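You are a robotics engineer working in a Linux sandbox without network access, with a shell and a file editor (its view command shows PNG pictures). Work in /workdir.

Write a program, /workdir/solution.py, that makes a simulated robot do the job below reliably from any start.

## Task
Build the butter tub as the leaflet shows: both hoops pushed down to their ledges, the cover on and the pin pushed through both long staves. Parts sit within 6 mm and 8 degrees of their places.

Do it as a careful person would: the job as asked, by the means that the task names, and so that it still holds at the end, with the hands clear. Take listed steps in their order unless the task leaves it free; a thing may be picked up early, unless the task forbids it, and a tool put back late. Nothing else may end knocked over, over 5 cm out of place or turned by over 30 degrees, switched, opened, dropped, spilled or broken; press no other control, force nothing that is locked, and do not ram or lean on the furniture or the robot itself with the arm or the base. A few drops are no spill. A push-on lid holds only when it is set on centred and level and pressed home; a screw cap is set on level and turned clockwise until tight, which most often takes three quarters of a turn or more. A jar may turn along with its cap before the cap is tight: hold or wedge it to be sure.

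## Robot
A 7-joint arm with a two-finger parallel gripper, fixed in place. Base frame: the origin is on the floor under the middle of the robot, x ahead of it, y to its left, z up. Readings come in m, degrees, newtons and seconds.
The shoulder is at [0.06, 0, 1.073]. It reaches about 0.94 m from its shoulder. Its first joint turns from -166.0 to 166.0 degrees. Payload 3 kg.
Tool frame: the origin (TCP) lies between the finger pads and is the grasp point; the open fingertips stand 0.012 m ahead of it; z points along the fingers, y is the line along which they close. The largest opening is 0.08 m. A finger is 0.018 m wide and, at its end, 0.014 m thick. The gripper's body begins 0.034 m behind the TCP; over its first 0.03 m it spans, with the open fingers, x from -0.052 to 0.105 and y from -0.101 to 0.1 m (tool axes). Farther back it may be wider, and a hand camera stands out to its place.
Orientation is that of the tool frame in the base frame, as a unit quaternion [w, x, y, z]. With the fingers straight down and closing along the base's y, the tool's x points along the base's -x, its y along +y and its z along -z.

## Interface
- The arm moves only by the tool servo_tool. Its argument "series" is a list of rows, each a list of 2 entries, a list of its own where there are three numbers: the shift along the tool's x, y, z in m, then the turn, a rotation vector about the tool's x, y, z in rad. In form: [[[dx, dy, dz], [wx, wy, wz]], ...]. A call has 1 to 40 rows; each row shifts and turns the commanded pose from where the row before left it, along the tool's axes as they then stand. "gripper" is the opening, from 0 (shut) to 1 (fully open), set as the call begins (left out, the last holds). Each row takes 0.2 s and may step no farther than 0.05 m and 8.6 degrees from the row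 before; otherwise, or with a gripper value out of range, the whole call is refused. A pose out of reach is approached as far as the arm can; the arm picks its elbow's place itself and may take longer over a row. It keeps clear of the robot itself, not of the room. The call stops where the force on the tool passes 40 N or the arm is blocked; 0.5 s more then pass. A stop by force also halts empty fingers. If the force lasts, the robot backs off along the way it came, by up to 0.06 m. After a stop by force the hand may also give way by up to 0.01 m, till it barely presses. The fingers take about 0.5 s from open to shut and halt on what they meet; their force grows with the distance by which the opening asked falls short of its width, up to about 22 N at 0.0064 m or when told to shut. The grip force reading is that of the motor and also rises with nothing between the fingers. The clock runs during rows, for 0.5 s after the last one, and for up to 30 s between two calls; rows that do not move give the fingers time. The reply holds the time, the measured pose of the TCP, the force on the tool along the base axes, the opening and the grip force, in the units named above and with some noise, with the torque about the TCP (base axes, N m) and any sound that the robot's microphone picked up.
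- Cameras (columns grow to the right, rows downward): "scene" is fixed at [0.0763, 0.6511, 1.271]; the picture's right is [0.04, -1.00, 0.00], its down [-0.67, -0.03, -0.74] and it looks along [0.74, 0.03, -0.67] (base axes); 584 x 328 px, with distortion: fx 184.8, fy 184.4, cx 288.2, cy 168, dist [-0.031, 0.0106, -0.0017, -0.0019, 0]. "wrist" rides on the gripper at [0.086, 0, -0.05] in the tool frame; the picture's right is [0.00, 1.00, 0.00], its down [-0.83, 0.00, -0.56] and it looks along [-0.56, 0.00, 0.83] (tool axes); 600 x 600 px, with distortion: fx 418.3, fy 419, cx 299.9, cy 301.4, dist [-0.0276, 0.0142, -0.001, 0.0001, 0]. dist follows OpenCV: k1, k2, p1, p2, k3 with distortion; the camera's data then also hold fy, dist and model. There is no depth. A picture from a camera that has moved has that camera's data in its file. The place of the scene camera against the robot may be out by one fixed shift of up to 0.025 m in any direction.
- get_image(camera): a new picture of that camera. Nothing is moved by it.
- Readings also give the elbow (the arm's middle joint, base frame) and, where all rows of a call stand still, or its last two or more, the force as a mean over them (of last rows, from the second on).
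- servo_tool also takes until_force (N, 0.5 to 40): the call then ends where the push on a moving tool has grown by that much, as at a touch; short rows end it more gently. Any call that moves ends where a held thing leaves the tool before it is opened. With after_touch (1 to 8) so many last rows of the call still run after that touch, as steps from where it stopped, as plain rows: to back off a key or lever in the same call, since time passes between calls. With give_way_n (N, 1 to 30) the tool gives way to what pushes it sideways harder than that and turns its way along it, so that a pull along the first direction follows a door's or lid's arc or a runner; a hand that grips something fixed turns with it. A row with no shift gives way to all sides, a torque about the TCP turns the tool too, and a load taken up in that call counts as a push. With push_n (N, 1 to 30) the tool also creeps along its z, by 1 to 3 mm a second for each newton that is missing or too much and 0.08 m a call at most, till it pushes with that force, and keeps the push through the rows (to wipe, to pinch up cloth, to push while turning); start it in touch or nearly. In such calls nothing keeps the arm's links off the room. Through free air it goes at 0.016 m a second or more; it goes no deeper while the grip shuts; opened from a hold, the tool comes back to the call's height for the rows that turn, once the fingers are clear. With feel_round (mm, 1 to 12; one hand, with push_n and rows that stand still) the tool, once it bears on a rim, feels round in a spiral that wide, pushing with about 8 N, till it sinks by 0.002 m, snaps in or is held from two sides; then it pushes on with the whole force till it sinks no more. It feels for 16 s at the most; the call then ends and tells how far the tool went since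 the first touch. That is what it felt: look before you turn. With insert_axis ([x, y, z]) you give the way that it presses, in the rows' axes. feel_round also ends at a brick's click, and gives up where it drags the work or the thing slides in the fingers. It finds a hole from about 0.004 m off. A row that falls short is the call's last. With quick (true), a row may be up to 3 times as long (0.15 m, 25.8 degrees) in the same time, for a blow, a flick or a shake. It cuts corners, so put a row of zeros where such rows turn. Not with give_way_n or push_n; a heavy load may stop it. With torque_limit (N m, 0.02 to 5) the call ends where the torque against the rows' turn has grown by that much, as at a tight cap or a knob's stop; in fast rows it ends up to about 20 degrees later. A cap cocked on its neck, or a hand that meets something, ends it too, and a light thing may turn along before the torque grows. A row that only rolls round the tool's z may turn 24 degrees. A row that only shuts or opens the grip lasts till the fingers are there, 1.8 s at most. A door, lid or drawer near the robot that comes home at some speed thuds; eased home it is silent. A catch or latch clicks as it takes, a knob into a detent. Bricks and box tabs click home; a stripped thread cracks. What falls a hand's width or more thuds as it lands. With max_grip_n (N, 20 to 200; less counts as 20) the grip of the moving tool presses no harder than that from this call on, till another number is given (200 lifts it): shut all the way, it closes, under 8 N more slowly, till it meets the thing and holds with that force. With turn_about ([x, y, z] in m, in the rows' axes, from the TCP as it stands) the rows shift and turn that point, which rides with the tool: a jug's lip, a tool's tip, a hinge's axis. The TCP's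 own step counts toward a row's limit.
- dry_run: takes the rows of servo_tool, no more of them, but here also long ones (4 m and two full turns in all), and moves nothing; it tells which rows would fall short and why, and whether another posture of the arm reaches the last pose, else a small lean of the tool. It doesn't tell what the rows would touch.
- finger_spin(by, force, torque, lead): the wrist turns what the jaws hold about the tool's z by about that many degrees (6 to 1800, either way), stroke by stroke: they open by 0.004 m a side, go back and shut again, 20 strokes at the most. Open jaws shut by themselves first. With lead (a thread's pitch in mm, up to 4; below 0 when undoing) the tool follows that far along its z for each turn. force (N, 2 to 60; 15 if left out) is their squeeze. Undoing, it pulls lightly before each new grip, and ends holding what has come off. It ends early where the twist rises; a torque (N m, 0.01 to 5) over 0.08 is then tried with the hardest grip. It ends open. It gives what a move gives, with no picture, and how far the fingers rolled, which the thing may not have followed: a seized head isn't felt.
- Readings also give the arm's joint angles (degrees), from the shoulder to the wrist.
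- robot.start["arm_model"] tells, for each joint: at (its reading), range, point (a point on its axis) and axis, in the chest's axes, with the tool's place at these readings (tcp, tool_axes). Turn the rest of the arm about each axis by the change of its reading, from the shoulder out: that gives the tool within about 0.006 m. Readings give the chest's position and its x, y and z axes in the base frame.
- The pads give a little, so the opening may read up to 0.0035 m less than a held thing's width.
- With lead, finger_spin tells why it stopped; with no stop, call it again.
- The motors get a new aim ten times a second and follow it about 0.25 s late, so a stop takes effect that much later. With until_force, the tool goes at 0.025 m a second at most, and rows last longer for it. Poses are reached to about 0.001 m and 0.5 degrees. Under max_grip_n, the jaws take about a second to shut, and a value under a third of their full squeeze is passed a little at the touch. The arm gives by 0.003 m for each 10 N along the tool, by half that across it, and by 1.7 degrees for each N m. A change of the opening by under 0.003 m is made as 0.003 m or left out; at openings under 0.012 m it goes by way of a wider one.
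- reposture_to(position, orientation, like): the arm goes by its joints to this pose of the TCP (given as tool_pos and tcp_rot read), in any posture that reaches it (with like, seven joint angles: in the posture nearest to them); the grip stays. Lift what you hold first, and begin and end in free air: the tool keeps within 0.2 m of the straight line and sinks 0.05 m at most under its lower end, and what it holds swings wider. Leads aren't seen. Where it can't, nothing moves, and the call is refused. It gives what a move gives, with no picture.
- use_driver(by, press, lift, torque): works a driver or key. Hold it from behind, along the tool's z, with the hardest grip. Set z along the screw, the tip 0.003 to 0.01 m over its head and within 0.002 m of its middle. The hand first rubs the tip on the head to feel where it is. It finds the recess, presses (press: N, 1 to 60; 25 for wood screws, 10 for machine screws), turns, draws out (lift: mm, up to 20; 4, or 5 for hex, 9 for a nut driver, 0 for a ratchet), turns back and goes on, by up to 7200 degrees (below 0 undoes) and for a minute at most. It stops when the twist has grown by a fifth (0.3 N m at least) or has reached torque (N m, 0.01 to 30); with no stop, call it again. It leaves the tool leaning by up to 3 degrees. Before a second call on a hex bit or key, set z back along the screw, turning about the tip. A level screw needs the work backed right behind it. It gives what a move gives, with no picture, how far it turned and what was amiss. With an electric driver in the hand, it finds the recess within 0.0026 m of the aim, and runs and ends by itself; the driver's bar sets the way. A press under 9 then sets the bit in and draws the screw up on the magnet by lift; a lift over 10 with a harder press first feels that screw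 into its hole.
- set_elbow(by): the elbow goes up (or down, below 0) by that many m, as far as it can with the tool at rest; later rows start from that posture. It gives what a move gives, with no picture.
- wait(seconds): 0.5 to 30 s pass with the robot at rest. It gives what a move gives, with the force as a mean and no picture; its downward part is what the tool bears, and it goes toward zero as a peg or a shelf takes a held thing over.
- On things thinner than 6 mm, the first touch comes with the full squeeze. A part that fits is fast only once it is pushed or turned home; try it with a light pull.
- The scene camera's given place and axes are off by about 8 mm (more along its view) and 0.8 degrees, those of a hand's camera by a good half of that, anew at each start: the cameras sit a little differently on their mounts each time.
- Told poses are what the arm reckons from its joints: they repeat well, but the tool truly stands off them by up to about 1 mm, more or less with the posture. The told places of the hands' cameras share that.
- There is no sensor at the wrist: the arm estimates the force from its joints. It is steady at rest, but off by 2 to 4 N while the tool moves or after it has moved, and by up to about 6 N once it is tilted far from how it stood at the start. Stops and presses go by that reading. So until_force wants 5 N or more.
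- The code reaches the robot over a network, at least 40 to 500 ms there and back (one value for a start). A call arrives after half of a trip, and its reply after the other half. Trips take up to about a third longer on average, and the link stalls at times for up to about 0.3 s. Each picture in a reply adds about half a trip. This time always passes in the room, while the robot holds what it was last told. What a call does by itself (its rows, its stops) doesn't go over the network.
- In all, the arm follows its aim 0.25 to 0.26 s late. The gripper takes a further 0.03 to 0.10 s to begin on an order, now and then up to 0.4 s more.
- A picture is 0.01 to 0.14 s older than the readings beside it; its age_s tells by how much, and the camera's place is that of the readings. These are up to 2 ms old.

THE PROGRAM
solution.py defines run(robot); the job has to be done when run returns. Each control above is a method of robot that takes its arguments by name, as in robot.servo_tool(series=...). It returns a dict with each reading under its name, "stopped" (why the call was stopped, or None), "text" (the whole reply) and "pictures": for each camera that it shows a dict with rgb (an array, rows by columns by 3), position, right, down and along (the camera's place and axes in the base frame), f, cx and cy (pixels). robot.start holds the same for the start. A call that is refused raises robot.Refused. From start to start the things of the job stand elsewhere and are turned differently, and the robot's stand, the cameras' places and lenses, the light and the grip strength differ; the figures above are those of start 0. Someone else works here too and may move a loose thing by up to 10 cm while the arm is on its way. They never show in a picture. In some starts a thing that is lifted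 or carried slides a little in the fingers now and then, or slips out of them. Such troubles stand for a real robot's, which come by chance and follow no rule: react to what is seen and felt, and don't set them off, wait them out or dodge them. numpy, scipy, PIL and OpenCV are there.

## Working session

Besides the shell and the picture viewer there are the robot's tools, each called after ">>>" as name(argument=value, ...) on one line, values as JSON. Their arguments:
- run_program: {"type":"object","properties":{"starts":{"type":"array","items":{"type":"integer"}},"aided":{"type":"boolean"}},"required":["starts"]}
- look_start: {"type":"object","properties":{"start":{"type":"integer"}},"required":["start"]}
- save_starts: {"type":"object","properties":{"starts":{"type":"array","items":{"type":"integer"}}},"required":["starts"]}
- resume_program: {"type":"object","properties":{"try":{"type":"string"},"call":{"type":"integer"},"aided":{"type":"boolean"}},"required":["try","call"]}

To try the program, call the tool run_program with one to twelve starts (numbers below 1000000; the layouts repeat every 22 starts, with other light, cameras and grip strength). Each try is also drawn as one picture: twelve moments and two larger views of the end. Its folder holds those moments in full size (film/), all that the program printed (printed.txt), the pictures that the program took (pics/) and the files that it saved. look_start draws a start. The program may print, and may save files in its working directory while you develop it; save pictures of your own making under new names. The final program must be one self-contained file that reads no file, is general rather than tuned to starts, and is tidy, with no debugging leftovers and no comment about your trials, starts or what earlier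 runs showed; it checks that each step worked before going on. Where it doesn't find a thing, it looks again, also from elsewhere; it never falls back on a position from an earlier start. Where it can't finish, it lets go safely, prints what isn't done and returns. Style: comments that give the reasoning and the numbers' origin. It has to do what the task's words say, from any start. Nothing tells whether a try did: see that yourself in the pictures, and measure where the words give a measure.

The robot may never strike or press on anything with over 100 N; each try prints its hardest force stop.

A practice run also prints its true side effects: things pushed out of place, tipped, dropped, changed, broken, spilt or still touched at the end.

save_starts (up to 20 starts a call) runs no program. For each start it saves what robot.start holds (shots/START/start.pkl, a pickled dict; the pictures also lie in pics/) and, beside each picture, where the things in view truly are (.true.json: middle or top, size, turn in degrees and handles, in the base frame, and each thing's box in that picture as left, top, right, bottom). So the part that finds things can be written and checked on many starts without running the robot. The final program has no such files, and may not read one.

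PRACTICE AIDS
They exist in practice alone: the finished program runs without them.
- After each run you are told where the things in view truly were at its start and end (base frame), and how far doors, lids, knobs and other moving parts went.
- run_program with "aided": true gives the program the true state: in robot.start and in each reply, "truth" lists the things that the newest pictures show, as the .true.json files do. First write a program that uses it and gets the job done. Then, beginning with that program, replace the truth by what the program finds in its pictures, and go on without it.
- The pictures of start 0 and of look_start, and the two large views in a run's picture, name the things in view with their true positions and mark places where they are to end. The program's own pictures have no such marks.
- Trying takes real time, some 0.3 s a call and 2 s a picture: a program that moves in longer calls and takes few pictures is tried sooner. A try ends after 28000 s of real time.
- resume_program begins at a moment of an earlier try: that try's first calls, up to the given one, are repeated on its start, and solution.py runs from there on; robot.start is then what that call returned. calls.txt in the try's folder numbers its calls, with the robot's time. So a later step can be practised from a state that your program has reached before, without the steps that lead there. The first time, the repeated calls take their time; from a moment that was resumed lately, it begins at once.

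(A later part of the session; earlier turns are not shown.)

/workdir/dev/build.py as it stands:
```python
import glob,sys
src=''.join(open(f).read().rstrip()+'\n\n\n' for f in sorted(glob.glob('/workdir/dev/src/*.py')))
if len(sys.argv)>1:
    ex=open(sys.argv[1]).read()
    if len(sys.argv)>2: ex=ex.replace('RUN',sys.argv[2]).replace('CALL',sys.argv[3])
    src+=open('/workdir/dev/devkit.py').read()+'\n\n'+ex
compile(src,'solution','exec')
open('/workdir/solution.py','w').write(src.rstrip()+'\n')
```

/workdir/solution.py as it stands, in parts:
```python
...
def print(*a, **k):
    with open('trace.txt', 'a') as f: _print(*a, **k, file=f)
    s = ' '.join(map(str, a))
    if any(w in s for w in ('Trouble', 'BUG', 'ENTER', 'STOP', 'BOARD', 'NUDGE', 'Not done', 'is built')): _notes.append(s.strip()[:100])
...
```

```bash
cd /workdir/dev; cat src/40_vision.py src/60_motion.py
```

```text
# ------------------------------------------------------------------ pictures, and fitting outlines to them

# Brightness and two colour differences from red, green and blue: wood on wood may differ in colour alone.
COLOUR_MIX = np.float32([[0.3, 0.55, 0.15], [1, -1, 0], [0, -1, 1]])


class Calibration:
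    """How far the hand camera truly sits from its told place, in its own axes, and the joints from their readings."""

    def __init__(self):
        self.mount, self.joints = np.eye(4), np.zeros(7)

    def arm_error(self, q):
        """The motion from the tool's told pose to its true one."""
        return tool_pose(q + self.joints) @ inv(tool_pose(q))


class View:
    """A picture with its lens distortion taken out, and the camera's pose.

    Some thirty are kept at a time, so their images are stored as small integers, in 64ths and in 40ths.
    """

    def __init__(self, picture, calibration, q, opening=None):
        rgb = np.asarray(picture["rgb"])
        self.size = np.array(rgb.shape[1::-1])
        self.f = np.array([picture["f"], picture.get("fy", picture["f"])])
        self.centre = np.array([picture["cx"], picture["cy"]])
        K = np.array([[self.f[0], 0, self.centre[0]], [0, self.f[1], self.centre[1]], [0, 0, 1]])
        rgb = cv2.undistort(rgb, K, np.array(picture.get("dist", np.zeros(5)), float))
        frame = np.column_stack([picture[k] for k in ("right", "down", "along")])
        self.told = pose(Rotation.from_matrix(frame).as_matrix(), picture["position"])
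        self.calibration, self.q = calibration, q
        self.mount = self.true = None
        self.free = np.zeros(rgb.shape[:2], np.uint8)
        self.free[5:-5, 5:-5] = 1
        if opening is not None:
            self.uncovered(self.free, placed(self.T @ inv(CAMERA @ calibration.mount), grown(fingers(opening), 3 * MM)))
        self.colour = np.int16(np.round(64 * cv2.transform(cv2.GaussianBlur(np.float32(rgb), (0, 0), 0.7), COLOUR_MIX)))
        # The gradient that noise and wood grain give; most of a picture has no edge.
        self.grain = float(np.median(self.gradient()[0][::5, ::5])) + 0.15

    @property
    def brightness(self):
        return self.colour[..., 0] / np.float32(64)

    def gradient(self):
        """The colour gradient's size, and its direction as the cosine and sine of the doubled angle."""
        gx, gy = (cv2.Sobel(self.colour, cv2.CV_32F, dx, 1 - dx, scale=1 / 8 / 64) for dx in (1, 0))
        xx, yy, xy = (cv2.GaussianBlur(dot(a, b), (0, 0), 0.6) for a, b in ((gx, gx), (gy, gy), (gx, gy)))
        size = np.hypot(xx - yy, 2 * xy) + 1e-6
        return np.sqrt(size), (xx - yy) / size, 2 * xy / size

    @cached_property
    def edges(self):
        """Thinned edges, smeared by a pixel, with their doubled angles: clutter sums to 0 along an outline.

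        The last two layers tell where the picture is free, and where it is not plain.
        """
        size, c, s = self.gradient()
        across = np.dstack([np.sqrt(np.abs(1 + c) / 2), np.copysign(np.sqrt(np.abs(1 - c) / 2), s)])
        grid = np.dstack(np.meshgrid(*(np.arange(n, dtype=np.float32) for n in self.size)))
        ridge = (size >= self.sample(grid + across, size)) & (size > self.sample(grid - across, size))
        strength = ridge * np.clip(size / self.grain / 2.5 - 0.5, 0, 1) * self.free
        smeared = cv2.GaussianBlur(np.dstack([strength * c, strength * s]), (0, 0), 1.1) * 2.5
        return np.int8(np.dstack([np.round(40 * smeared), self.free, size > 3.5 * self.grain]))

    def broad_edges(self, without=NO_BOXES):
        """The edges smeared more widely, for rough poses, less those that the given boxes cover."""
        free = self.uncovered(self.free.copy(), without)
        smeared = cv2.GaussianBlur(self.edges[..., :2] * np.float32(free[..., None]), (0, 0), 1.6) * 1.55
        return np.int8(np.dstack([np.round(smeared).clip(-127, 127), free, self.edges[..., 3]]))

    @cached_property
    def dullness(self):
        """High where the picture is dark and grey. A shadow darkens the wood but leaves its hue."""
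        rgb = cv2.transform(cv2.GaussianBlur(np.float32(self.colour), (0, 0), 0.7), np.linalg.inv(COLOUR_MIX) / 64)
        red, _, blue = cv2.split(np.log(rgb + 4))
        return np.int16(np.round(64 * (blue - 2 * red)))

    @cached_property
    def segments(self):
        """The straight edges of 14 pixels or more, as pairs of pixels."""
        grey = np.clip(self.brightness * 1.6 / self.grain, 0, None)
        grey = np.where(grey < 170, grey, 170 + 85 * np.tanh((grey - 170) / 120)).astype(np.uint8)
        found = cv2.createLineSegmentDetector(cv2.LSD_REFINE_STD, 1.0).detect(grey)[0]
        ends = np.zeros((0, 2, 2)) if found is None else found.reshape(-1, 2, 2).astype(float)
        return ends[(norm(ends[:, 1] - ends[:, 0], axis=1) > 14) & (self.lookup(self.free, ends.mean(1)) > 0)]

    def evidence(self, points, along, field=None):
        """About 1 where the picture has an edge through the point in that direction, and whether it shows it."""
        lens = np.array([[self.f[0], 0, self.centre[0]], [0, self.f[1], self.centre[1]], [0, 0, 1]])
        M = (lens @ self.T[:3, :3].T).astype(np.float32)
        size = points.shape[:-1]
        x, y, w = M @ points.reshape(-1, 3).T.astype(np.float32, copy=False) - np.float32(M @ self.eye)[:, None]
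        dx, dy, dw = M @ np.broadcast_to(along, points.shape).reshape(-1, 3).T.astype(np.float32, copy=False)
        w = 1 / np.maximum(w, 1e-3)
        x, y = x * w, y * w
        dx, dy = dx - x * dw, dy - y * dw
        cell = (np.clip(y + 0.5, 0, self.size[1] - 1.0, dtype=np.float32).astype(np.int32) * int(self.size[0])
                + np.clip(x + 0.5, 0, self.size[0] - 1.0, dtype=np.float32).astype(np.int32))
        c, s, free = np.float32((self.edges if field is None else field).reshape(-1, 4).take(cell, 0).T[:3])
        xx, yy = dx * dx, dy * dy
        return ((c * (yy - xx) - 2 * s * dx * dy) / (40 * (xx + yy) + 1e-5)).reshape(size), free.reshape(size)

    @property
    def T(self):
        """The camera's true pose; it is reckoned anew after each calibration."""
        if self.mount is not self.calibration.mount:
            self.mount = self.calibration.mount
            self.true = self.calibration.arm_error(self.q) @ self.told @ self.mount
        return self.true

    @property
    def eye(self):
        return self.T[:3, 3]

    def uncovered(self, mask, boxes):
        """Clear in the mask what these boxes cover."""
        for tips in corners(boxes):
            if self.local(tips)[:, 2].min() > 0.005:
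                cv2.fillConvexPoly(mask, cv2.convexHull(self.pixels(tips).astype(np.int32)), 0)
        return mask

    def local(self, points):
        T = self.T
        return (points - T[:3, 3]) @ T[:3, :3]

    def pixels(self, points):
        X = self.local(points)
        return X[..., :2] / np.maximum(X[..., 2:], 1e-3) * self.f + self.centre

    def rays(self, pixels):
        flat = (pixels - self.centre) / self.f
        return np.concatenate([flat, np.ones_like(flat[..., :1])], -1) @ self.T[:3, :3].T

    def lookup(self, image, pixels):
        """The image's values at the nearest pixels; beyond the picture, those at its border."""
        u = np.clip(pixels + 0.5, 0, self.size - 1).astype(int)
        return image[u[..., 1], u[..., 0]]

    def shows(self, points):
        return self.lookup(self.free, self.pixels(points)) > 0

    def sample(self, pixels, image):
        """Interpolated values on a grid of pixels (rows, columns, 2)."""
        values = cv2.remap(image, np.float32(pixels), None, cv2.INTER_LINEAR, borderMode=cv2.BORDER_REPLICATE)
        return values / np.float32(64) if image.dtype == np.int16 else values


def seen(part, view, cover=NO_BOXES):
    """The indices of the part's edge points that the view should show."""
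    shape, eye = part.shape, apply(inv(part.T), view.eye)
    facing = dot(shape.normals, (eye - shape.points)[:, None]) > 0
    i = np.flatnonzero((facing[:, 0] != facing[:, 1]) | (facing[:, 0] & shape.crease))
    points = apply(part.T, shape.points[i])
    # Within 25 mm of the lens, a single point would stand for 100 pixels of edge and outweigh all the others.
    i = i[view.shows(points) & (view.local(points)[:, 2] > 0.025)]
    i = i[~hidden(eye, shape.points[i], shape.core)]
    return i[~hidden(view.eye, apply(part.T, shape.points[i]), cover)]


def search(view, points, along, reach):
    """Look across each edge point for an edge within reach pixels.

    Gives the normal, how far along it the edge lies, how clear it is (0 to 1) and the pixels per m of edge.
    """
    u = view.pixels(points)
    t = (view.pixels(points + 0.1 * MM * along) - u) / (0.1 * MM)
    scale = norm(t, axis=1) + 1e-9
    t = t / scale[:, None]
    n = t[:, ::-1] * [-1, 1]
    s = np.arange(-reach - 1, reach + 1.01, 0.5)
    line = (u[:, None] + s[:, None] * n[:, None]).astype(np.float32)
    profile = sum(view.sample(line + np.float32(k * t[:, None]), view.colour) for k in (-2, 0, 2))
    step = profile[:, 2:] - profile[:, :-2]
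    step = np.sqrt(dot(step, step)) / (3 * view.grain)
    s, middle = s[2:-2], step[:, 1:-1]
    merit = ((middle > step[:, 2:]) & (middle >= step[:, :-2])) * np.log1p(middle ** 2 / 4) * np.exp(-1.4 * (s / reach) ** 2)
    rows, k = np.arange(len(u)), merit.argmax(1)
    before, peak, after = (step[rows, k + d] for d in range(3))
    offset = s[k] + 0.25 * (before - after) / np.minimum(before - 2 * peak + after, -1e-6)
    clear = np.clip(peak / 2.5 - 0.5, 0, 1) * (merit[rows, k] > 0)
    return n, np.where(clear > 0, offset, 0), clear, scale


def pull(view, points, n):
    """How many pixels each point's image moves along n for each m that the point moves, in the base frame."""
    X = view.local(points)
    g = n * view.f / X[:, 2:]
    return np.c_[g, -dot(g, X[:, :2]) / X[:, 2]] @ view.T[:3, :3].T


def nudged(T, about, step):
    """A pose shifted by step[:3] and turned by step[3:] about a point."""
    R = from_rotvec(step[3:])
    return pose(R, about - R @ about + step[:3]) @ T


def robust_step(J, offset, weight, stiffness, spread):
    """Least squares for J step = offset, in which edges that miss by more than spread pixels count less."""
    step, H = np.zeros(J.shape[1]), np.diag(stiffness)
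    for widen in (2, 1.4, 1, 1):
        w = weight / (1 + ((J @ step - offset) / (widen * spread)) ** 2) ** 2
        H = (J.T * w) @ J + np.diag(stiffness)
        step = np.linalg.solve(H, (J.T * w) @ offset)
    return step, H


# Weak springs that keep a fit from drifting where the pictures say nothing: 1 pixel for 2 mm or 2 degrees.
LOOSE = 1 / np.array([2 * MM] * 3 + [2 * DEG] * 3) ** 2
LEVEL = LOOSE * [1, 1, 1, 1e8, 1e8, 1]
STANDING = LOOSE * [1, 1, 1e8, 1, 1, 1]
SLIDING = LOOSE * [1, 1, 1e8, 1e8, 1e8, 1]


def matches(part, view, cover, reach):
    i = seen(part, view, cover)
    if not len(i):
        return None
    points = apply(part.T, part.shape.points[i])
    n, offset, clear, scale = search(view, points, part.shape.along[i] @ part.T[:3, :3].T, reach)
    return i, points, n, offset, clear, scale * part.shape.length[i]


def near_boxes(part, views, boxes):
    """Those of the boxes that could stand between the part and one of the views."""
    if not len(boxes):
        return boxes
    way = np.concatenate([np.linspace(part.middle, view.eye, 8) for view in views])
    return boxes[point_gaps(way, boxes).min(0) < part.shape.size + 0.03]


def fit(part, views, cover=NO_BOXES, reaches=(5, 3, 2, 2), stiffness=LOOSE):
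    """Move the part till its edges lie on those of the pictures."""
    for reach in reaches:
        rows, middle = [], part.middle
        for view in views:
            found = matches(part, view, cover, reach)
            if found:
                _, points, n, offset, clear, pixels = found
                g = pull(view, points, n)
                rows.append(np.c_[g, np.cross(points - middle, g), offset, clear * np.minimum(pixels / 6, 1.5)])
        if rows:
            rows = np.concatenate(rows)
            step, _ = robust_step(rows[:, :6], rows[:, 6], rows[:, 7], stiffness, max(0.7, reach / 3))
            part.T = nudged(part.T, middle, step)
    return part


def pin_scores(poses, views, cover):
    """How much duller than its surroundings the pin would be at these poses, from 0 to 1.

    Both sides of the shaft, both sides of the head and the ends are scored apart, so that no mere line passes.
    """
    heights = np.r_[np.linspace(14, 136, 8), 150, 158, 166]
    radii = np.where(heights < 145, 5, 9.9)
    # Pairs of points within and without the outline, as height and distance from the axis.
    pairs = np.array([[(z, side * (r - 2.2)), (z, side * (r + 3.5))] for side in (-1, 1) for z, r in zip(heights, radii)]
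                     + [[(4, 0), (-5, 0)], [(168, 0), (179, 0)], [(149, 8), (138, 9.5)], [(149, -8), (138, -9.5)]]) * MM
    regions = np.repeat(np.eye(5), (8, 3, 8, 3, 4), 0)
    along = poses[:, None, None, :3, 2]
    spine = poses[:, None, None, :3, 3] + pairs[..., :1] * along
    found = total = 0
    for view in views:
        points = spine + pairs[..., 1:] * unit(np.cross(along, view.eye - spine))
        tones = view.sample(view.pixels(points).reshape(len(poses), -1, 2), view.dullness)
        shown = view.shows(points).all(2) & ~hidden(view.eye, points[:, :, 0].reshape(-1, 3), cover).reshape(len(poses), -1)
        found, total = found + np.tanh((tones[:, ::2] - tones[:, 1::2]) / 0.5) * shown, total + shown + 0.1
    shares = found @ regions / (total @ regions)
    return 0.5 * shares.mean(1) + 0.5 * shares.min(1)


def rate(part, views, cover=NO_BOXES):
    """Set the part's score, the share of its visible edges that the pictures bear out, and its gain.

    Shown is the length of those edges. The gain is the length of edge found less half the length missed, in pixels. It serves to
    compare rival poses, so edges that run together in a picture count once.
    """
    found = total = 0.0
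    for view in views:
        match = matches(part, view, cover, 2)
        if match:
            _, points, n, offset, clear, pixels = match
            u = view.pixels(points).astype(np.float32)
            n, half = n.astype(np.float32), pixels.astype(np.float32) / 2
            t = n[:, ::-1] * np.float32([-1, 1])
            across, along = (np.abs(d @ u.T - dot(d, u)[:, None]) for d in (n, t))
            overlap = np.clip(half + half[:, None] - along, 0, 2 * np.minimum(half, half[:, None]))
            crowd = (overlap * np.clip(2 - across / 1.2, 0, 1) * (np.abs(n @ n.T) > 0.9)).sum(1)
            weight = pixels * pixels / np.maximum(crowd, 1e-6)
            found += (weight * clear * np.exp(-0.5 * (offset / 0.6) ** 2)).sum()
            total += weight.sum()
    if part.shape is PIN:       # its own shadow may blur its edges, so its tone counts too
        found = max(found, 0.6 * (found + total * pin_scores(part.T[None], views, cover)[0]))
    part.score, part.gain, part.shown = found / (total + 30), found - 0.5 * (total - found), total
    return part


def likeliest_fit(fits, before):
    """Of two fits that are about as good, the one nearer to the part's pose before is the likelier."""
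    def merit(part):
        moved = norm(part.middle - apply(before, part.shape.middle))
        return part.gain - 0.02 * part.shown * min(moved / (2 * MM), 2)

    return max(fits, key=merit, default=None)


def calibrate(calibration, parts, sightings):
    """Fit the errors of the camera's mount and of the joints along with the poses of level parts seen from many sides.

    A sighting is the part's index, a view, and the part as fitted to that view alone.
    """
    marks = []
    for k, view, own in sightings:
        found = matches(own, view, NO_BOXES, 2)
        if found:
            i, points, n, offset, clear, _ = found
            marks.append((k, view, i, n, dot(view.pixels(points), n) + offset, clear))
    # The mount is off by about 4 mm and 0.5 degrees, a joint by 0.1: that weighs as a quarter pixel at a dozen points.
    scale = 0.25 / np.repeat([4 * MM, 0.5 * DEG, 0.1 * DEG], (3, 3, 7))
    stiffness = np.r_[np.tile(LEVEL, len(parts)), LOOSE, np.full(7, LOOSE[-1])] / 100
    for spread in (20, 5, 1.5, 0.7):
        errors = np.r_[calibration.mount[:3, 3], to_rotvec(calibration.mount[:3, :3]), calibration.joints]
        rows = [np.c_[np.zeros((13, 6 * len(parts))), np.diag(scale), -scale * errors, np.full(13, 12)]]
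        for k, view, i, n, mark, clear in marks:
            points = apply(parts[k].T, parts[k].shape.points[i])
            g = pull(view, points, n)
            own, (spin, pivots) = g @ view.T[:3, :3], joint_axes(view.q)
            by_parts = np.zeros((len(g), 6 * len(parts)))
            by_parts[:, 6 * k:6 * k + 6] = np.c_[g, np.cross(points - parts[k].middle, g)]
            by_arm = -np.c_[own, np.cross(view.local(points), own), dot(np.cross(spin, points[:, None] - pivots), g[:, None])]
            rows.append(np.c_[by_parts, by_arm, mark - dot(view.pixels(points), n), clear])
        rows = np.concatenate(rows)
        step, _ = robust_step(rows[:, :-2], rows[:, -2], rows[:, -1], stiffness, spread)
        for k, part in enumerate(parts):
            part.T = nudged(part.T, part.middle, step[6 * k:6 * k + 6])
        calibration.mount = calibration.mount @ pose(from_rotvec(step[-10:-7]), step[-13:-10])
        calibration.joints = calibration.joints + step[-7:]
# ------------------------------------------------------------------ moving the arm


class Trouble(Exception):
    """A step did not go as planned; the caller looks again and tries anew."""


class Arm:
    """The robot's controls in terms of true poses in the base frame."""

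    def __init__(self, robot):
        self.robot = robot
        self.calibration = Calibration()
        self.aim = self.error = np.eye(4)
        self.note(robot.start)

    def note(self, reply):
        w, x, y, z = reply["tcp_rot"]
        self.q = np.array(reply["joint angles"]) * DEG
        commanded, self.error = inv(self.error) @ self.aim, self.calibration.arm_error(self.q)
        self.aim = self.error @ commanded
        self.T = self.error @ pose(Rotation.from_quat([x, y, z, w]).as_matrix(), reply["tool_pos"])
        self.opening = reply["finger_gap"]
        self.force = np.array(reply.get("mean force", reply["force"]))
        self.stopped = reply["stopped"]
        # Rows count from the commanded pose, which the tool follows to within 1 mm and 0.5 degrees.
        if self.stopped or not close_to(self.aim, self.T, 1.6 * MM, 0.8 * DEG):
            self.aim = self.T

    def call(self, control, aim, **arguments):
        try:
            reply = getattr(self.robot, control)(**arguments)
        except self.robot.Refused as refusal:
            raise Trouble(f"{control} was refused: {refusal}") from refusal
        self.aim = aim
        self.note(reply)

    def servo(self, *goals, step=0.04, turn=8 * DEG, rest=0, **options):
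        """Straight ways from goal to goal, in rows of 0.2 s, and so many rows at rest after them."""
        way = [self.aim]
        for goal in goals:
            way += list(between(way[-1], goal, step, turn))
        way = np.array(way + way[-1:] * rest)
        moves = inv(way[:-1]) @ way[1:]
        rows = np.stack([moves[:, :3, 3], to_rotvec(moves[:, :3, :3])], 1).round(7).tolist()
        for first in range(0, len(rows), 40):
            self.call("servo_tool", way[min(first + 40, len(rows))], series=rows[first:first + 40], **options)
            if self.stopped:
                break

    def grip(self, opening, **options):
        self.servo(rest=1, gripper=float(np.clip(opening / FULL_OPENING, 0, 1)), **options)

    def swing(self, q):
        """Go by the joints; False if the arm stops or picks a posture of its own.

        Pieces of 80 degrees at most keep the tool on the way that was checked; refused ones are halved.
        """
        longest = 80 * DEG
        while True:
            pieces = np.ceil(np.abs((q - self.q) * [1, 1, 1, 1, 1, 1, 0.5]).max() / longest + 1e-9)
            via = self.q + (q - self.q) / pieces
            T = tool_pose(via)
            x, y, z, w = Rotation.from_matrix(T[:3, :3]).as_quat().tolist()
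            try:
                self.call("reposture_to", self.error @ T, position=T[:3, 3].tolist(), orientation=[w, x, y, z],
                          like=(via / DEG).tolist())
            except Trouble:
                if longest < 15 * DEG:
                    raise
                longest /= 2
                continue
            as_asked = not self.stopped and np.abs(self.q - via).max() < 0.5 * longest
            if pieces == 1 or not as_asked:
                return as_asked

    def feel(self, *goals, force=7, step=0.005):
        """Go gently till a touch; gives how far short of the last goal the tool has stopped."""
        self.servo(*goals, step=step, until_force=force)
        return apart(self.T, goals[-1])[0]

    def picture(self, with_fingers=False):
        # A picture may be 0.14 s older than its readings, so the hand has to be at rest.
        self.servo(rest=1)
        return View(self.robot.get_image(camera="wrist")["pictures"]["wrist"], self.calibration, self.q,
                    None if with_fingers else self.opening)


def room_on_way(q, tool, obstacles, far=0.03):
    """The least gap of the tool's boxes and the wrist's links over a run of postures."""
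    boxes = np.concatenate([placed(tool_pose(q), tool), link_boxes(q)], -3)
    return gaps(boxes, obstacles, far).min() if clears_pole(q).all() else -far


def joint_line(a, b):
    n = int(np.ceil(np.abs(b - a).max() / (4 * DEG))) + 2
    return np.linspace(a, b, n)


def straight_way(q, goal, tool, obstacles, margin):
    """The postures of a straight servo move if it keeps the margin, or half the gap at its ends; else None."""
    way = follow(q, between(tool_pose(q), goal, 0.02, 8 * DEG))
    if way is None:
        return None
    ends = room_on_way(np.array([q, way[-1]]), tool, obstacles, 0.04)
    return way if room_on_way(way, tool, obstacles) >= min(margin, ends / 2, ends - 0.5 * MM) else None


def ways_up(q, tool, obstacles):
    """Postures that a straight move up from q reaches, lowest first; far out it also draws the hand in."""
    T = tool_pose(q)
    inward = unit((SHOULDER - T[:3, 3]) * [1, 1, 0])
    found = [q]
    for rise in (0.03, 0.06, 0.09, 0.12, 0.15, 0.19, 0.24, 0.3):
        for pull in (0, 0.35, 0.8, -0.4):
            way = straight_way(q, shifted(T, rise * (UP + pull * inward)), tool, obstacles, 0.01)
            if way is not None and room_on_way(way[-1], tool, obstacles) > 0.01:
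                found.append(way[-1])
                break
    return found


def route(start, goal, tool, obstacles, leeway=8 * DEG):
    """A clear way between two postures: [] for a straight move, else the postures between which to swing.

    A straight move will do if it leaves elbow and wrist within the leeway of the goal's.
    """
    way = straight_way(start, tool_pose(goal), tool, obstacles, 0.02)
    if way is not None and np.abs(way[-1] - goal)[3:].max() < leeway:
        return []
    ups, downs = ways_up(start, tool, obstacles), ways_up(goal, tool, obstacles)
    # The lower the way, the less far a part falls if it slips.
    pairs = sorted(product(ups, downs), key=lambda pair: norm(chain(np.array(pair))[3][:, 2] - SHOULDER[2] + 0.35))
    # The way may also lead through postures with the hand high and drawn in: over its start, midway, over its goal.
    over = [np.array([heading(chain(q)[3] - SHOULDER), -10 * DEG, 0, 95 * DEG, 0, 85 * DEG, q[6]]) for q in (start, goal)]
    routes = [[up, *vias, down] for vias in ([], [np.mean(over, 0)], over[:1], over[1:], over)
              for up, down in (pairs[::-1] if vias else pairs)]

    @lru_cache(maxsize=None)
    def leg_room(a, b):
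        return room_on_way(joint_line(np.array(a), np.array(b)), tool, obstacles, 0.05)

    def room(stops):
        return min(leg_room(tuple(a), tuple(b)) for a, b in zip(stops, stops[1:]))

    stops = next((stops for stops in routes if room(stops) > 0.028), None) or max(routes, key=room)
    return stops if room(stops) > 0.015 else None


def travel(arm, q, goal, tool, obstacles):
    """Bring the tool to the goal pose in about the posture q. If the arm goes its own way, the rest is planned anew."""
    for leeway in (8 * DEG, 45 * DEG, np.pi, None):
        stops = leeway and route(arm.q, q, tool, obstacles, leeway)
        if stops is None:
            raise Trouble("no clear way for the arm")
        if stops and np.abs(stops[0] - arm.q).max() > 1e-6:
            arm.servo(tool_pose(stops[0]))
        if all(not arm.stopped and arm.swing(stop) for stop in stops[1:]) or arm.stopped:
            break
    if not arm.stopped and not close_to(arm.T, goal, 1.5 * MM, 1 * DEG):
        arm.servo(goal)
    if arm.stopped or apart(arm.T, goal)[0] > 6 * MM:
        raise Trouble(f"the arm did not get there: {arm.stopped}")


def viewpoints(arm, eye, target, tool, obstacles, rolls=None):
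    """Postures that put the camera at the eye, looking at the target, the nearest first."""
    look = unit(target - eye)
    base = axes(look, np.cross(eye - SHOULDER, UP))
    found = []
    for roll in np.arange(-180, 180, 20) * DEG if rolls is None else rolls:
        T = pose(base @ rot(2, roll), eye) @ inv(CAMERA)
        q = postures(T)
        if len(q):
            cost = posture_cost(q) + 0.5 * np.abs((q - arm.q) * [1, 1, 1, 1, 1, 1, 0.6]).max(1)
            found.append((cost.min(), q[cost.argmin()], T))
    found.sort(key=lambda f: f[0])
    return (f for f in found if room_on_way(f[1], tool, obstacles) > 0.02)


def look(arm, eye, target, obstacles, rolls=None):
    """Take a picture from about this eye: nearer the robot or higher where it has to be. None if there is no way."""
    tool = hand_boxes(arm.opening)
    inward = unit((SHOULDER - eye) * [1, 1, 0])
    for pull, rise in ((0, 0), (0, 0.04), (0.05, 0), (0.05, 0.06), (0.1, 0), (0.1, 0.1), (0.16, 0.03), (0.24, 0.03)):
        for _, (_, q, T) in zip(range(2), viewpoints(arm, eye + pull * inward + rise * UP, target, tool, obstacles, rolls)):
            try:
                travel(arm, q, T, tool, obstacles)
            except Trouble:
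                continue
            return arm.picture()
    return None
```

```bash
cd /workdir/dev; cat src/50_finding.py
```

```text
# ------------------------------------------------------------------ finding the parts


def level_grid(middle, half, cell, z):
    ticks = np.arange(-half, half, cell)
    x, y = np.meshgrid(ticks + middle[0], ticks + middle[1])
    return np.dstack([x, y, np.full_like(x, z)]).astype(np.float32)


def peaks(image, count, apart_cells=9):
    """The highest local maxima as (row, column) pairs."""
    rows, columns = np.nonzero(image >= cv2.dilate(image, np.ones((apart_cells, apart_cells))))
    order = np.argsort(-image[rows, columns])[:count]
    return list(zip(rows[order], columns[order]))


def spot_tub(view):
    """The best match in one picture of the bottom's pale floor within its dark groove, at any distance."""
    ticks = np.arange(-18, 19) * 4.0
    r, a = np.hypot(ticks, ticks[:, None]), np.arctan2(ticks[:, None], ticks)
    sector = np.floor(a / (np.pi / 3)) % 6
    light = np.log(view.brightness + 5)
    found = []
    for depth in 0.2 * 1.06 ** np.arange(23):
        ahead = view.eye + depth * view.T[:3, 2] / max(-view.T[2, 2], 0.5)
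        grid = level_grid(ahead, 1.1 * depth, 4 * MM, view.eye[2] - depth)
        flat = view.sample(view.pixels(grid), light)
        steps = []
        for k in range(6):
            floor, groove = (sector == k) & (r < 50) & (r > 30), (sector == k) & (r > 57) & (r < 65)
            steps.append(cv2.filter2D(flat, -1, floor / floor.sum() - groove / groove.sum()))
        # The weakest sector is left out: a stave may hide it.
        contrast = np.sort(steps, 0)[1:4].mean(0) * view.shows(grid)
        found += [(contrast[cell], grid[cell]) for cell in peaks(contrast, 2)]
    found.sort(key=lambda f: -f[0])
    floors = [rate(fit(Part(FLOOR, pose(rot(2, yaw), place - 26 * MM * UP)), [view], reaches=(10, 8, 5, 3, 2),
                       stiffness=LEVEL / 25), [view]) for _, place in found[:5] for yaw in (0, 12 * DEG, 24 * DEG)]
    best = max(floors, key=lambda floor: floor.gain)
    tub = fit(Part(BOTTOM, best.T), [view], reaches=(2, 2), stiffness=LEVEL / 25)
    tub.score = best.score
    return tub


def nearest_turn(T, like, period):
    """A symmetric part's pose, turned about its z by whole periods to lie nearest to another."""
    angle = heading(T[:3, :3].T @ like[:3, 0])
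    return T @ pose(rot(2, np.round(angle / period) * period))


def lay(shape, top, views, middle, half, heights, yaws, count, without=NO_BOXES, cell=2.5 * MM):
    """Likely poses of a level part: its edges at the height top are correlated with the pictures' edges."""
    on_top = (np.abs(shape.points[:, 2] - top) < MM) & (np.abs(shape.along[:, 2]) < 0.1)
    found = []
    for z in heights:
        grid = level_grid(middle, half, cell, z + top)
        field = np.zeros((2,) + grid.shape[:2], np.float32)
        looks = np.ones(grid.shape[:2], np.float32)
        for view in views:
            edges = view.broad_edges(without)
            for k in range(4):
                value, shown = view.evidence(grid, level_dir(k * np.pi / 4), edges)
                field[k % 2] += value if k < 2 else -value
            looks += shown
        field /= looks
        for yaw in yaws:
            xy = np.round(shape.points[on_top] @ rot(2, yaw).T / cell).astype(int)[:, :2]
            reach = np.abs(xy).max()
            angle = 2 * (heading(shape.along[on_top]) + yaw)
            match = 0
            for plane, wave in zip(field, (np.cos(angle), np.sin(angle))):
                kernel = np.zeros((2 * reach + 1,) * 2, np.float32)
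                np.add.at(kernel, (xy[:, 1] + reach, xy[:, 0] + reach), wave)
                match = match + cv2.filter2D(plane, -1, kernel, borderType=cv2.BORDER_CONSTANT)
            found += [(match[c], pose(rot(2, yaw), grid[c] - top * UP)) for c in peaks(match, count)]
    found.sort(key=lambda f: -f[0])
    parts = []
    for _, T in found:
        near = [p for p in parts if apart(T, p.T)[0] < 0.04]
        if len(parts) < count and len(near) < 3 and not any(close_to(T, p.T, 0.012, 20 * DEG) for p in near):
            parts.append(Part(shape, T))
    return parts


def showing(views, point, most=10):
    """The views that have the point in the picture, the nearest first."""
    return sorted((v for v in views if v.shows(point)), key=lambda v: norm(v.eye - point))[:most]


def space_lines(views, floor, ceiling):
    """Straight edges in space (n, 2, 3): segments paired across two views and borne out by the others."""
    f = np.linspace(0.08, 0.92, 7)[:, None]
    rays = [view.rays(view.segments) for view in views]
    planes = [unit(np.cross(r[:, 0], r[:, 1])) for r in rays]
    lines, merits = [np.zeros((0, 2, 3))], [np.zeros(0)]
    for a, view in enumerate(views):
        others = sorted((b for b, v in enumerate(views) if norm(v.eye - view.eye) > 0.03),
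                        key=lambda b: norm(views[b].eye - view.eye))[:7]
        source, ends = [np.zeros(0, int)], [np.zeros((0, 2, 3))]
        for b in others[:5]:
            slant = rays[a] @ planes[b].T
            depth = planes[b] @ (views[b].eye - view.eye) / np.where(np.abs(slant) < 1e-9, 1e-9, slant)
            z = view.eye[2] + depth * rays[a][..., 2:]
            i, j = np.nonzero(((z > floor) & (z < ceiling) & (depth > 0.08)).all(1)
                              & (np.abs(planes[a] @ planes[b].T) < np.cos(7 * DEG)))
            P = view.eye + depth[i, :, j, None] * rays[a][i]
            start, way = views[b].segments[j, 0], views[b].segments[j, 1] - views[b].segments[j, 0]
            s = dot(views[b].pixels(P) - start[:, None], way[:, None]) / dot(way, way)[:, None]
            shared = np.minimum(s[:, 1], 1) - np.maximum(s[:, 0], 0)
            keep = shared > 0.4 * np.maximum(1, s[:, 1] - s[:, 0])
            source.append(i[keep])
            ends.append(P[keep])
        source, ends = np.concatenate(source), np.concatenate(ends)
        way = ends[:, 1:] - ends[:, :1]
        points = ends[:, :1] + f * way
        found = np.zeros(len(ends))
        looks = np.zeros(len(ends))
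        for b in others:
            value, shown = views[b].evidence(points, way)
            found += np.clip(value, 0, 1).mean(1) ** 2
            looks += shown.mean(1)
        # One of the views is the pair's own, so it proves nothing.
        merit = (found - 0.8) / np.maximum(looks - 1, min(2, len(views) - 2))
        order = np.argsort(-merit)
        best = order[np.unique(source[order], return_index=True)[1]]
        best = best[merit[best] > 0.3]
        lines.append(ends[best])
        merits.append(merit[best])
    return merged(np.concatenate(lines), np.concatenate(merits))


def merged(lines, merits):
    """Drop lines that lie along a better one; gives the rest, and how many stand behind each."""
    length = norm(lines[:, 1] - lines[:, 0], axis=1)
    left, kept, votes = np.ones(len(lines), bool), [], []
    for k in np.argsort(-merits * np.sqrt(length)):
        if left[k]:
            offset = lines - lines[k].mean(0)
            s = offset @ unit(lines[k, 1] - lines[k, 0])
            same = left & ((dot(offset, offset) - s * s < (2.5 * MM) ** 2) & (np.abs(s) < length[k] / 2 + 0.012)).all(1)
            left &= ~same
            kept.append(k)
            votes.append(same.sum())
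    return lines[kept], np.array(votes, int)


def rough_scores(shape, poses, fields):
    """A quick score for many poses: the mean evidence at a few of the edge points that face the cameras."""
    i = shape.sparse
    normals, offsets = shape.normals[i], dot(shape.normals[i], shape.points[i, None])
    out = []
    for T in np.array_split(poses.astype(np.float32), len(poses) // 1500 + 1):
        turn = np.swapaxes(T[:, :3, :3], 1, 2)
        points, along = np.float32(shape.points[i]) @ turn + T[:, None, :3, 3], np.float32(shape.along[i]) @ turn
        found = total = 0
        for view, field in fields:
            eye = dot(turn, (view.eye - T[:, :3, 3])[:, None])
            facing = (eye @ normals[:, 0].T > offsets[:, 0]) | (eye @ normals[:, 1].T > offsets[:, 1])
            value, shown = view.evidence(points, along, field)
            found += np.minimum(value, 1) * facing
            total += facing * (0.25 + 0.75 * shown)
        # A guess that merely runs along one strong line must not pass for a part: its weakest region counts double.
        shares = found @ shape.regions / (total @ shape.regions + 1)
        out.append(0.6 * shares.mean(1) + 0.4 * shares.min(1))
    return np.concatenate(out)


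def poses_along(shape, line, floor):
    """Poses that lay one of the shape's straight edges along a line in space, in all turns about it."""
    length = norm(line[1] - line[0])
    along = unit(line[1] - line[0])
    frame = pose(axes(along, UP if abs(along[2]) < 0.9 else (1, 0, 0)), line.mean(0))
    poses = [np.zeros((0, 4, 4))]
    for start, end, turns in shape.anchors:
        spare = norm(end - start) - length
        if -8 * MM < spare < max(1.2 * length, 0.015):
            rolls = frame @ pose(rot(2, np.arange(turns) * 2 * np.pi / turns))
            for sign in (1, -1):
                for slide in (0,) if spare < 7 * MM else (-spare / 2, spare / 2):
                    own = pose(axes(sign * (end - start), (1, 0.01, 0)), (start + end) / 2 + slide * unit(end - start))
                    poses.append(rolls @ inv(own))
    poses = np.concatenate(poses)
    low = apply(poses, shape.points[shape.sparse])[..., 2].min(1) - floor
    return poses[(low > -7 * MM) & (low < 0.05)]


def climb(shape, poses, merit, sizes=(2.5, 2.5, 1.5, 1.5, 1)):
    """Improve rough poses by small steps (sizes, in mm) along and about each of their own axes."""
    scores = merit(poses)
    for size in sizes:
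        steps = np.concatenate([np.eye(6), -np.eye(6)]) * size * MM * [1, 1, 1, 18, 18, 50]
        moves = np.array([nudged(np.eye(4), shape.middle, step) for step in steps])
        trial = merit((poses[:, None] @ moves).reshape(-1, 4, 4)).reshape(-1, 12)
        # Try all the helpful steps at once as well.
        ahead, back = trial[:, :6], trial[:, 6:]
        helps = np.sign(ahead - back) * (np.maximum(ahead, back) > scores[:, None])
        R = from_rotvec(helps @ steps[:6, 3:])
        joint = poses @ pose(R, shape.middle - R @ shape.middle + helps @ steps[:6, :3])
        options = np.concatenate([poses[:, None] @ moves, joint[:, None], poses[:, None]], 1)
        trial = np.c_[trial, merit(joint), scores]
        poses, scores = options[np.arange(len(poses)), trial.argmax(1)], trial.max(1)
    return poses, scores


def upright_edges(fields, grid, count=25):
    """Places on a level grid above which the pictures show an upright edge.

    A standing stave is seen end on from above, so its sides seldom give long segments.
    """
    found = looks = 0
    for height in np.linspace(0.03, 0.12, 6):
        for view, field in fields.items():
            value, shown = view.evidence(grid + np.float32(height * UP), UP, field)
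            found, looks = found + np.minimum(value, 1), looks + shown
    return [grid[cell] for cell in peaks(np.float32(found / (looks + 12)), count, 7)]


def poses_standing(shape, foot, heights):
    """Poses of a stave that stands with one of its sides at this place."""
    turns = pose(rot(2, np.arange(36) * 10 * DEG))
    return np.concatenate([pose(p=(*foot[:2], z)) @ turns @ pose(p=(-4 * MM, side * 0.019, 0))
                           for z in heights for side in (-1, 1)])


def rough_guesses(shape, seeds, fields):
    """Parts with rough scores, from the best few poses of each seed (an array of poses)."""
    groups = {}
    for poses in filter(len, seeds):
        near = showing(fields, apply(poses, shape.middle[None])[:, 0].mean(0), 7)
        if len(near) > 1:
            scores = rough_scores(shape, poses, [(view, fields[view]) for view in near[:5]])
            groups.setdefault(frozenset(near), []).append(poses[np.argsort(-scores)[:4]])
    guesses = []
    for near, poses in groups.items():
        merit = partial(rough_scores, shape, fields=[(view, fields[view]) for view in near])
        guesses += [Part(shape, T, score) for T, score in zip(*climb(shape, np.concatenate(poses), merit))]
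    return guesses


HALF_TURNS = (np.eye(3), rot(0, np.pi), rot(2, np.pi), rot(1, np.pi))


def turned_staves(shape, middle):
    """The four ways in which a stave may fill the same slab; middle is the pose of the slab's middle."""
    return [Part(shape, middle @ pose(R) @ pose(p=(-4.5 * MM, 0, -shape.height / 2))) for R in HALF_TURNS]


def slab(stave):
    return stave.T @ pose(p=(4.5 * MM, 0, stave.shape.height / 2))


def best_turn(stave, views, cover):
    """Fit all four ways of lying. The best one comes back, with its lead over the next as a share."""
    rivals = [rate(fit(p, views, cover, (4, 3, 2, 2)), views, cover) for p in turned_staves(stave.shape, slab(stave))]
    rivals.sort(key=lambda p: -p.gain)
    rivals[0].lead = (rivals[0].gain - rivals[1].gain) / max(rivals[0].gain, 100)
    return rivals[0]


def best_kind(guess, views, cover):
    """The stave that fits best where the guess lies, in any way of lying, and also of the other kind with one end in common."""
    rivals = [best_turn(guess, views, cover)]
    stave, kind = rivals[0], LONG if guess.shape is SHORT else SHORT
    for end in (0, stave.shape.height - kind.height):
        other = rate(fit(Part(kind, stave.T @ pose(p=(0, 0, end))), views, cover, (3, 2)), views, cover)
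        if other.gain > 0.6 * stave.gain:
            rivals.append(best_turn(other, views, cover))
    return max(rivals, key=lambda p: p.gain)


def clash(part, others, depth=2.5 * MM):
    """Whether the part would reach into one of the others."""
    fixed = solid(others)
    return len(fixed) > 0 and gaps(placed(part.T, part.shape.core), fixed).min() < -depth


def find_board(tub, views):
    """The board lies under the tub, square with one of the floor's ten flats, unless the tub was moved."""
    turns = np.arange(10) * 36 * DEG
    for guess in (lambda: [Part(BOARD, tub.T @ pose(rot(2, turn))) for turn in turns],
                  lambda: lay(BOARD, RACK_HEIGHT * MM, views, tub.middle, 0.5, [tub.T[2, 3]], np.arange(180) * 2 * DEG, 12)):
        boards = [rate(fit(board, views, reaches=(5, 4, 3, 2, 2), stiffness=LEVEL), views) for board in guess()]
        board = max(boards, key=lambda b: b.gain)
        if board.score > 0.35:
            return board
    return None


def slid_poses(part, views, reach, turn, turns=17, count=8):
    """Likely poses of a part that may have been slid and turned by up to so much."""
    shifts = level_grid((0, 0), reach, reach / 40, 0)
    fields = [(view, view.broad_edges(), seen(part, view)[::4]) for view in views]
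    found = []
    for T in (nudged(part.T, part.middle, np.r_[0, 0, 0, yaw * UP]) for yaw in np.unique(np.linspace(-turn, turn, turns))):
        merit = sum(view.evidence(shifts[:, :, None] + np.float32(apply(T, part.shape.points[i])),
                                  part.shape.along[i] @ T[:3, :3].T, field)[0].sum(2) for view, field, i in fields)
        found += [(merit[cell], shifted(T, shifts[cell])) for cell in peaks(np.float32(merit), 2)]
    return [T for _, T in sorted(found, key=lambda f: -f[0])[:count]]


def unexplained(lines, parts, within=3 * MM):
    """Which lines do not run along or within one of the parts."""
    if not len(lines) or not parts:
        return np.ones(len(lines), bool)
    points = lines[:, :1] + np.linspace(0.1, 0.9, 5)[:, None] * (lines[:, 1:] - lines[:, :1])
    return (point_gaps(points.reshape(-1, 3), boxes_of(parts)).min(1).reshape(-1, 5) > within).mean(1) > 0.3


def find_staves(lines, views, known, floor, grid, wanted):
    """Up to so many staves that the known parts leave unexplained.

    The known parts are blanked out of the pictures, and so are those found first, which may hide the later ones.
    Only the last search leaves them in, for a stave that has fallen into the tub shows against nothing else.
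    """
    staves, tried, attempt = [], [], 0
    lines = lines[(norm(lines[:, 1] - lines[:, 0], axis=1) > 0.022) & (lines[..., 2].max(1) > floor + 3 * MM)]
    while attempt < 5 and len(staves) < wanted:
        last = attempt == 4
        lines = lines[unexplained(lines, known + staves, 2.5 * MM)]
        taken = NO_BOXES if last else grown(boxes_of(small(known + staves)), 1.5 * MM)
        fields = {view: view.broad_edges(taken) for view in views}
        feet = upright_edges(fields, grid) if attempt else []
        stands = [floor + BOARD_THICKNESS + 0.026] if last else [floor, floor + BOARD_THICKNESS]
        guesses, fixed = [], solid(known + staves)
        for shape in (SHORT, LONG):
            seeds = [poses_along(shape, line, floor) for line in lines] + [poses_standing(shape, foot, stands) for foot in feet]
            if last:
                seeds = [poses[gaps(placed(poses, shape.core), fixed, 0).min(1) > -2.5 * MM] for poses in filter(len, seeds)]
            guesses += rough_guesses(shape, seeds, fields)
        count, misses = len(staves), 0
        for guess in sorted(guesses, key=lambda g: -g.score):
            if guess.score < 0.15 or misses >= (25 if attempt else 3) or len(staves) >= wanted:
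                break
            if clash(guess, known + staves) or any(same_slab(guess, p, 6 * MM, 15 * DEG) for p in tried):
                continue
            start, stave = Part(guess.shape, guess.T), settle(guess, views, known + staves)
            if stave:
                staves.append(stave)
            else:
                misses += 1
                tried += [start] * (attempt > 0)
        attempt = max(attempt + 1, 4 if attempt and len(staves) == count else 0)
    return staves


def busy_share(stave, views, cover):
    """The share of the stave's broad faces on which the views show edges; a true stave's faces are plain."""
    y, z = np.meshgrid((-9, -3, 3, 9), [h for h in np.r_[14:46:6, 63:90:6, 106:146:6] if h * MM < stave.shape.height - 0.01])
    busy = []
    for view in views:
        facing = unit(apply(inv(stave.T), view.eye) - stave.shape.middle)[0]
        if abs(facing) > 0.55:
            x = (facing > 0) * np.where(z < 53, 14, np.where(z < 96, 11, 8))
            points = apply(stave.T, np.c_[x.ravel(), y.ravel(), z.ravel()] * MM)
            u = view.pixels(points[view.shows(points) & ~hidden(view.eye, points, cover)])
            busy += list(view.lookup(view.edges, u)[:, 3])
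    return np.mean(busy) if len(busy) >= 20 else 0.0


def find_leaflet(lines, board):
    """The leaflet's stand as a part with one box: its page is the sloping plane that holds the most line length."""
    floor = board.T[2, 3] - BOARD_THICKNESS
    lines = lines[(apply(inv(board.T), lines.mean(1))[:, 1] > 0.12) & (lines[..., 2].mean(1) > floor + 0.015)]
    length = norm(lines[:, 1] - lines[:, 0], axis=1)
    best, most = None, 0.5
    for yaw in np.arange(-40, 41, 1.0) * DEG:
        for slope in np.arange(14, 47, 2.0) * DEG:
            R = board.T[:3, :3] @ rot(2, yaw) @ rot(0, -slope)
            depth = lines @ R[:, 1]
            on = np.abs(depth[:, 0] - depth[:, 1]) < 4 * MM
            near = np.abs(depth[on, 0] - depth[on, :1]) < 3 * MM
            if on.any() and (near @ length[on]).max() > most:
                most = (near @ length[on]).max()
                best = R, lines[on][near[(near @ length[on]).argmax()]].reshape(-1, 3) @ R
    if best is None:
        return None
    R, on = best
    # An A3 page, 420 by 297 mm: what has not been seen of its width may lie on either side.
    left, right = on[:, 0].min() / MM, on[:, 0].max() / MM
    depth = np.median(on[:, 1])
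    foot = (floor - R[2, 1] * depth) / R[2, 2] / MM
    page = box((min(left, right - 420) - 8, max(right, left + 420) + 8), (depth / MM - 5, depth / MM + 150), (foot - 20, foot + 310))
    core = box((left + 20, right - 20), (depth / MM + 8, depth / MM + 40), (foot, foot + 280))
    return Part(Shape("leaflet", [outline(rectangle((0, 10), (0, 10)), 0)], [page], [core]), pose(R))


def settle(guess, views, others):
    """The stave that a guess comes to, of whichever kind and way of lying fits best; None if the fit is poor."""
    near = showing(views, guess.middle, 7)
    if len(near) < 2:
        return None
    cover = near_boxes(guess, near, solid(others))
    if rate(fit(guess, near, cover, (4, 3, 2)), near, cover).score < 0.35:
        return None
    stave = best_kind(guess, near, cover)
    sure = stave.score > 0.48 and stave.lead > 0.1 and busy_share(stave, near, cover) < 2 * stave.score - 0.78
    return stave if sure and not clash(stave, others, 1.5 * MM) else None


def same_slab(a, b, distance, angle):
    A, B = slab(a), slab(b)
    return (a.shape is b.shape and norm(A[:3, 3] - B[:3, 3]) < distance
            and np.abs(dot(A[:3, :3].T, B[:3, :3].T)).min() > np.cos(angle))


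def solid(parts):
    """The boxes within the parts: what lies behind them is hidden for certain."""
    return np.concatenate([NO_BOXES] + [placed(p.T, p.shape.core) for p in parts])


def small(parts):
    """The parts whose images may be blanked out in a search: all but the board and the leaflet, which lie behind others."""
    return [p for p in parts if p.shape.size < 0.15]


def best_of(guesses, views, others, reaches=(7, 5, 3, 2, 2)):
    """Fit the guesses; the best one that is well borne out and takes no other part's room, or None."""
    found = []
    for guess in guesses:
        near = showing(views, guess.middle, 6)
        if len(near) > 1 and not clash(guess, others, 6 * MM):
            cover = near_boxes(guess, near, solid(others))
            if rate(fit(guess, near, cover, reaches), near, cover).score > 0.4 and not clash(guess, others):
                found.append(guess)
    return max(found, key=lambda p: p.score, default=None)


def find_flat(shape, views, others, middle, half, floor):
    """A hoop or the cover, lying on the table, on the board, or across the board's edge."""
    yaws = np.arange(18) * 10 * DEG if shape is COVER else [0]
    taken = grown(boxes_of(small(others)), 1.5 * MM)
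    guesses = lay(shape, 17 * MM, views, middle, half, floor + np.array([1, 10, 18]) * MM, yaws, 9, taken)
    found = best_of([Part(shape, guess.T) for guess in guesses], views, others)
    # Across the board's edge, or tipped onto its rim, the part leans by up to 12 degrees. One rim may
    # also be taken for the other, so the likeliest places are tried at more heights and leans.
    tips = [nudged(np.eye(4), shape.middle, np.r_[0, 0, 0, 9 * DEG * level_dir(k * np.pi / 3)]) for k in range(6)]
    for guess in ([found] if found else []) + guesses[:4]:
        if found and found.score > 0.6:
            break
        level = pose(axes(UP, guess.T[:3, 0]), np.r_[guess.middle[:2], floor + BOARD_THICKNESS])
        trials = [shifted(level, z * MM * UP) for z in (-10, -4, 0, 6)] + [shifted(level, -2 * MM * UP) @ tip for tip in tips]
        found = max(filter(None, [found, best_of([Part(shape, T) for T in trials], views, others)]),
                    key=lambda p: p.score, default=None)
    return found


def dull_rods(views, board, z, without, cell=2.5 * MM):
    """Poses of a level pin at this height along the dullest narrow strips on the table, with the head at either end."""
    grid = level_grid(board.middle, 0.62, cell, z)
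    found = looks = 0
    for view in views:
        pixels = view.pixels(grid)
        shown = view.lookup(view.uncovered(view.free.copy(), without), pixels) * np.float32(norm(view.eye - grid, axis=2) ** -3)
        found, looks = found + view.sample(pixels, view.dullness) * shown, looks + shown
    flat = np.where(looks > 0, found / np.maximum(looks, 1e-6), np.nan).astype(np.float32)
    best, yaws = np.zeros(flat.shape, np.float32), np.zeros(flat.shape)
    for yaw in np.arange(60) * 3 * DEG:
        step = np.round(level_dir(yaw + np.pi / 2)[1::-1] * 0.012 / cell).astype(int)
        ridge = np.minimum(flat - np.roll(flat, step, (0, 1)), flat - np.roll(flat, -step, (0, 1)))
        xy = np.round(np.linspace(-0.08, 0.08, 64)[:, None] * level_dir(yaw)[:2] / cell).astype(int)
        kernel = np.zeros((2 * np.abs(xy).max() + 1,) * 2, np.float32)
        np.add.at(kernel, tuple((xy[:, ::-1] + np.abs(xy).max()).T), 1)
        match = cv2.filter2D(np.tanh(np.nan_to_num(ridge) / 0.5), -1, kernel, borderType=cv2.BORDER_CONSTANT)
        best, yaws = np.maximum(best, match), np.where(match > best, yaw, yaws)
    best *= within(apply(inv(board.T), grid), TABLE_AREA)
    return [pose(axes(side * level_dir(yaws[cell]), -UP), grid[cell]) @ pose(p=-PIN.middle)
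            for cell in peaks(best, 8, 21) for side in (-1, 1)]


def pin_by_tone(T, views, cover):
    """The pin that a guess comes to; the guess is also tried slid along its length and tipped."""
    merit = partial(pin_scores, views=views, cover=cover)
    poses = pose(axes(T[:3, 2], (1e-3, 0, -1)), T[:3, 3]) @ np.array([
        nudged(np.eye(4), PIN.middle, np.array([0, 0, slide * MM, 0, tip * DEG, 0]))
        for slide in range(-36, 37, 4) for tip in (0, -7, 7, -16, 16)])
    poses, scores = climb(PIN, poses[np.argsort(-merit(poses))[:2]], merit, (3, 3, 2, 2, 1, 1))
    return rate(fit(Part(PIN, poses[scores.argmax()]), views, cover, (3, 2, 2)), views, cover)


def pin_by_edges(T, views, cover):
    """The pin near a guess, which in the sun may be its shadow."""
    fits = [fit(Part(PIN, slid), views, cover, (3, 2, 2)) for slid in slid_poses(Part(PIN, T), views, 0.05, 8 * DEG, 9, 4)]
    return max((rate(pin, views, cover) for pin in fits), key=lambda pin: pin.score)


def find_pins(views, others, board):
    """What may be the pin, on the table, on the board, on its rests or leaning on something; the likeliest first."""
    floor, taken = board.T[2, 3] - BOARD_THICKNESS, boxes_of(small(others))
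    guesses = [Part(PIN, T) for z in (27, 17, 7, 40) for T in dull_rods(views, board, floor + z * MM, taken)]
    pins = []
    for way, guess in product((pin_by_tone, pin_by_edges), guesses):
        near = showing(views, guess.middle, 6)
        if len(near) > 1 and (way is pin_by_tone or all(pin.score < 0.55 for pin in pins)):
            pin = way(guess.T, near, near_boxes(guess, near, solid(others)))
            if pin.score > 0.36 and pin.middle[2] > floor and not clash(pin, others):
                pins.append(pin)
    return sorted(pins, key=lambda pin: -pin.score)
```

```bash
cd /workdir/dev; python build.py; awk '{ if (length($0)>120) c++; if (length($0)>130) d++; if (length($0)>m) m=length($0) } END {print c,d,m,NR}' ../solution.py; awk 'length($0)>120 {print FILENAME":"FNR": "length($0)}' src/*.py | wc -l; cat > unused.py <<'EOF'
import ast,re,collections
src=open('/workdir/solution.py').read(); t=ast.parse(src)
names=collections.Counter(re.findall(r'[A-Za-z_][A-Za-z_0-9]*',re.sub(r'""".*?"""|#.*','',src)))
for n in ast.walk(t):
    if isinstance(n,(ast.FunctionDef,ast.ClassDef)) and names[n.name]<2: print('unused def',n.name)
    if isinstance(n,ast.Name) and isinstance(n.ctx,ast.Store) and names[n.id]<2: print('unused name',n.id,n.lineno)
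    if isinstance(n,ast.Attribute) and isinstance(n.ctx,ast.Store) and names[n.attr]<2: print('unused attr',n.attr,n.lineno)
    if isinstance(n,ast.FunctionDef):
        st={x.id for x in ast.walk(n) if isinstance(x,ast.Name) and isinstance(x.ctx,ast.Store)}|{a.arg for a in n.args.args}
        ld={x.id for x in ast.walk(n) if isinstance(x,ast.Name) and isinstance(x.ctx,ast.Load)}
        u=st-ld-{'_','self'}
        if u: print('unused local',n.name,u)
EOF
python unused.py
```

```text
81 12 138 3424
81
unused local poses_standing {'shape'}
unused def __len__
unused def __getitem__
```

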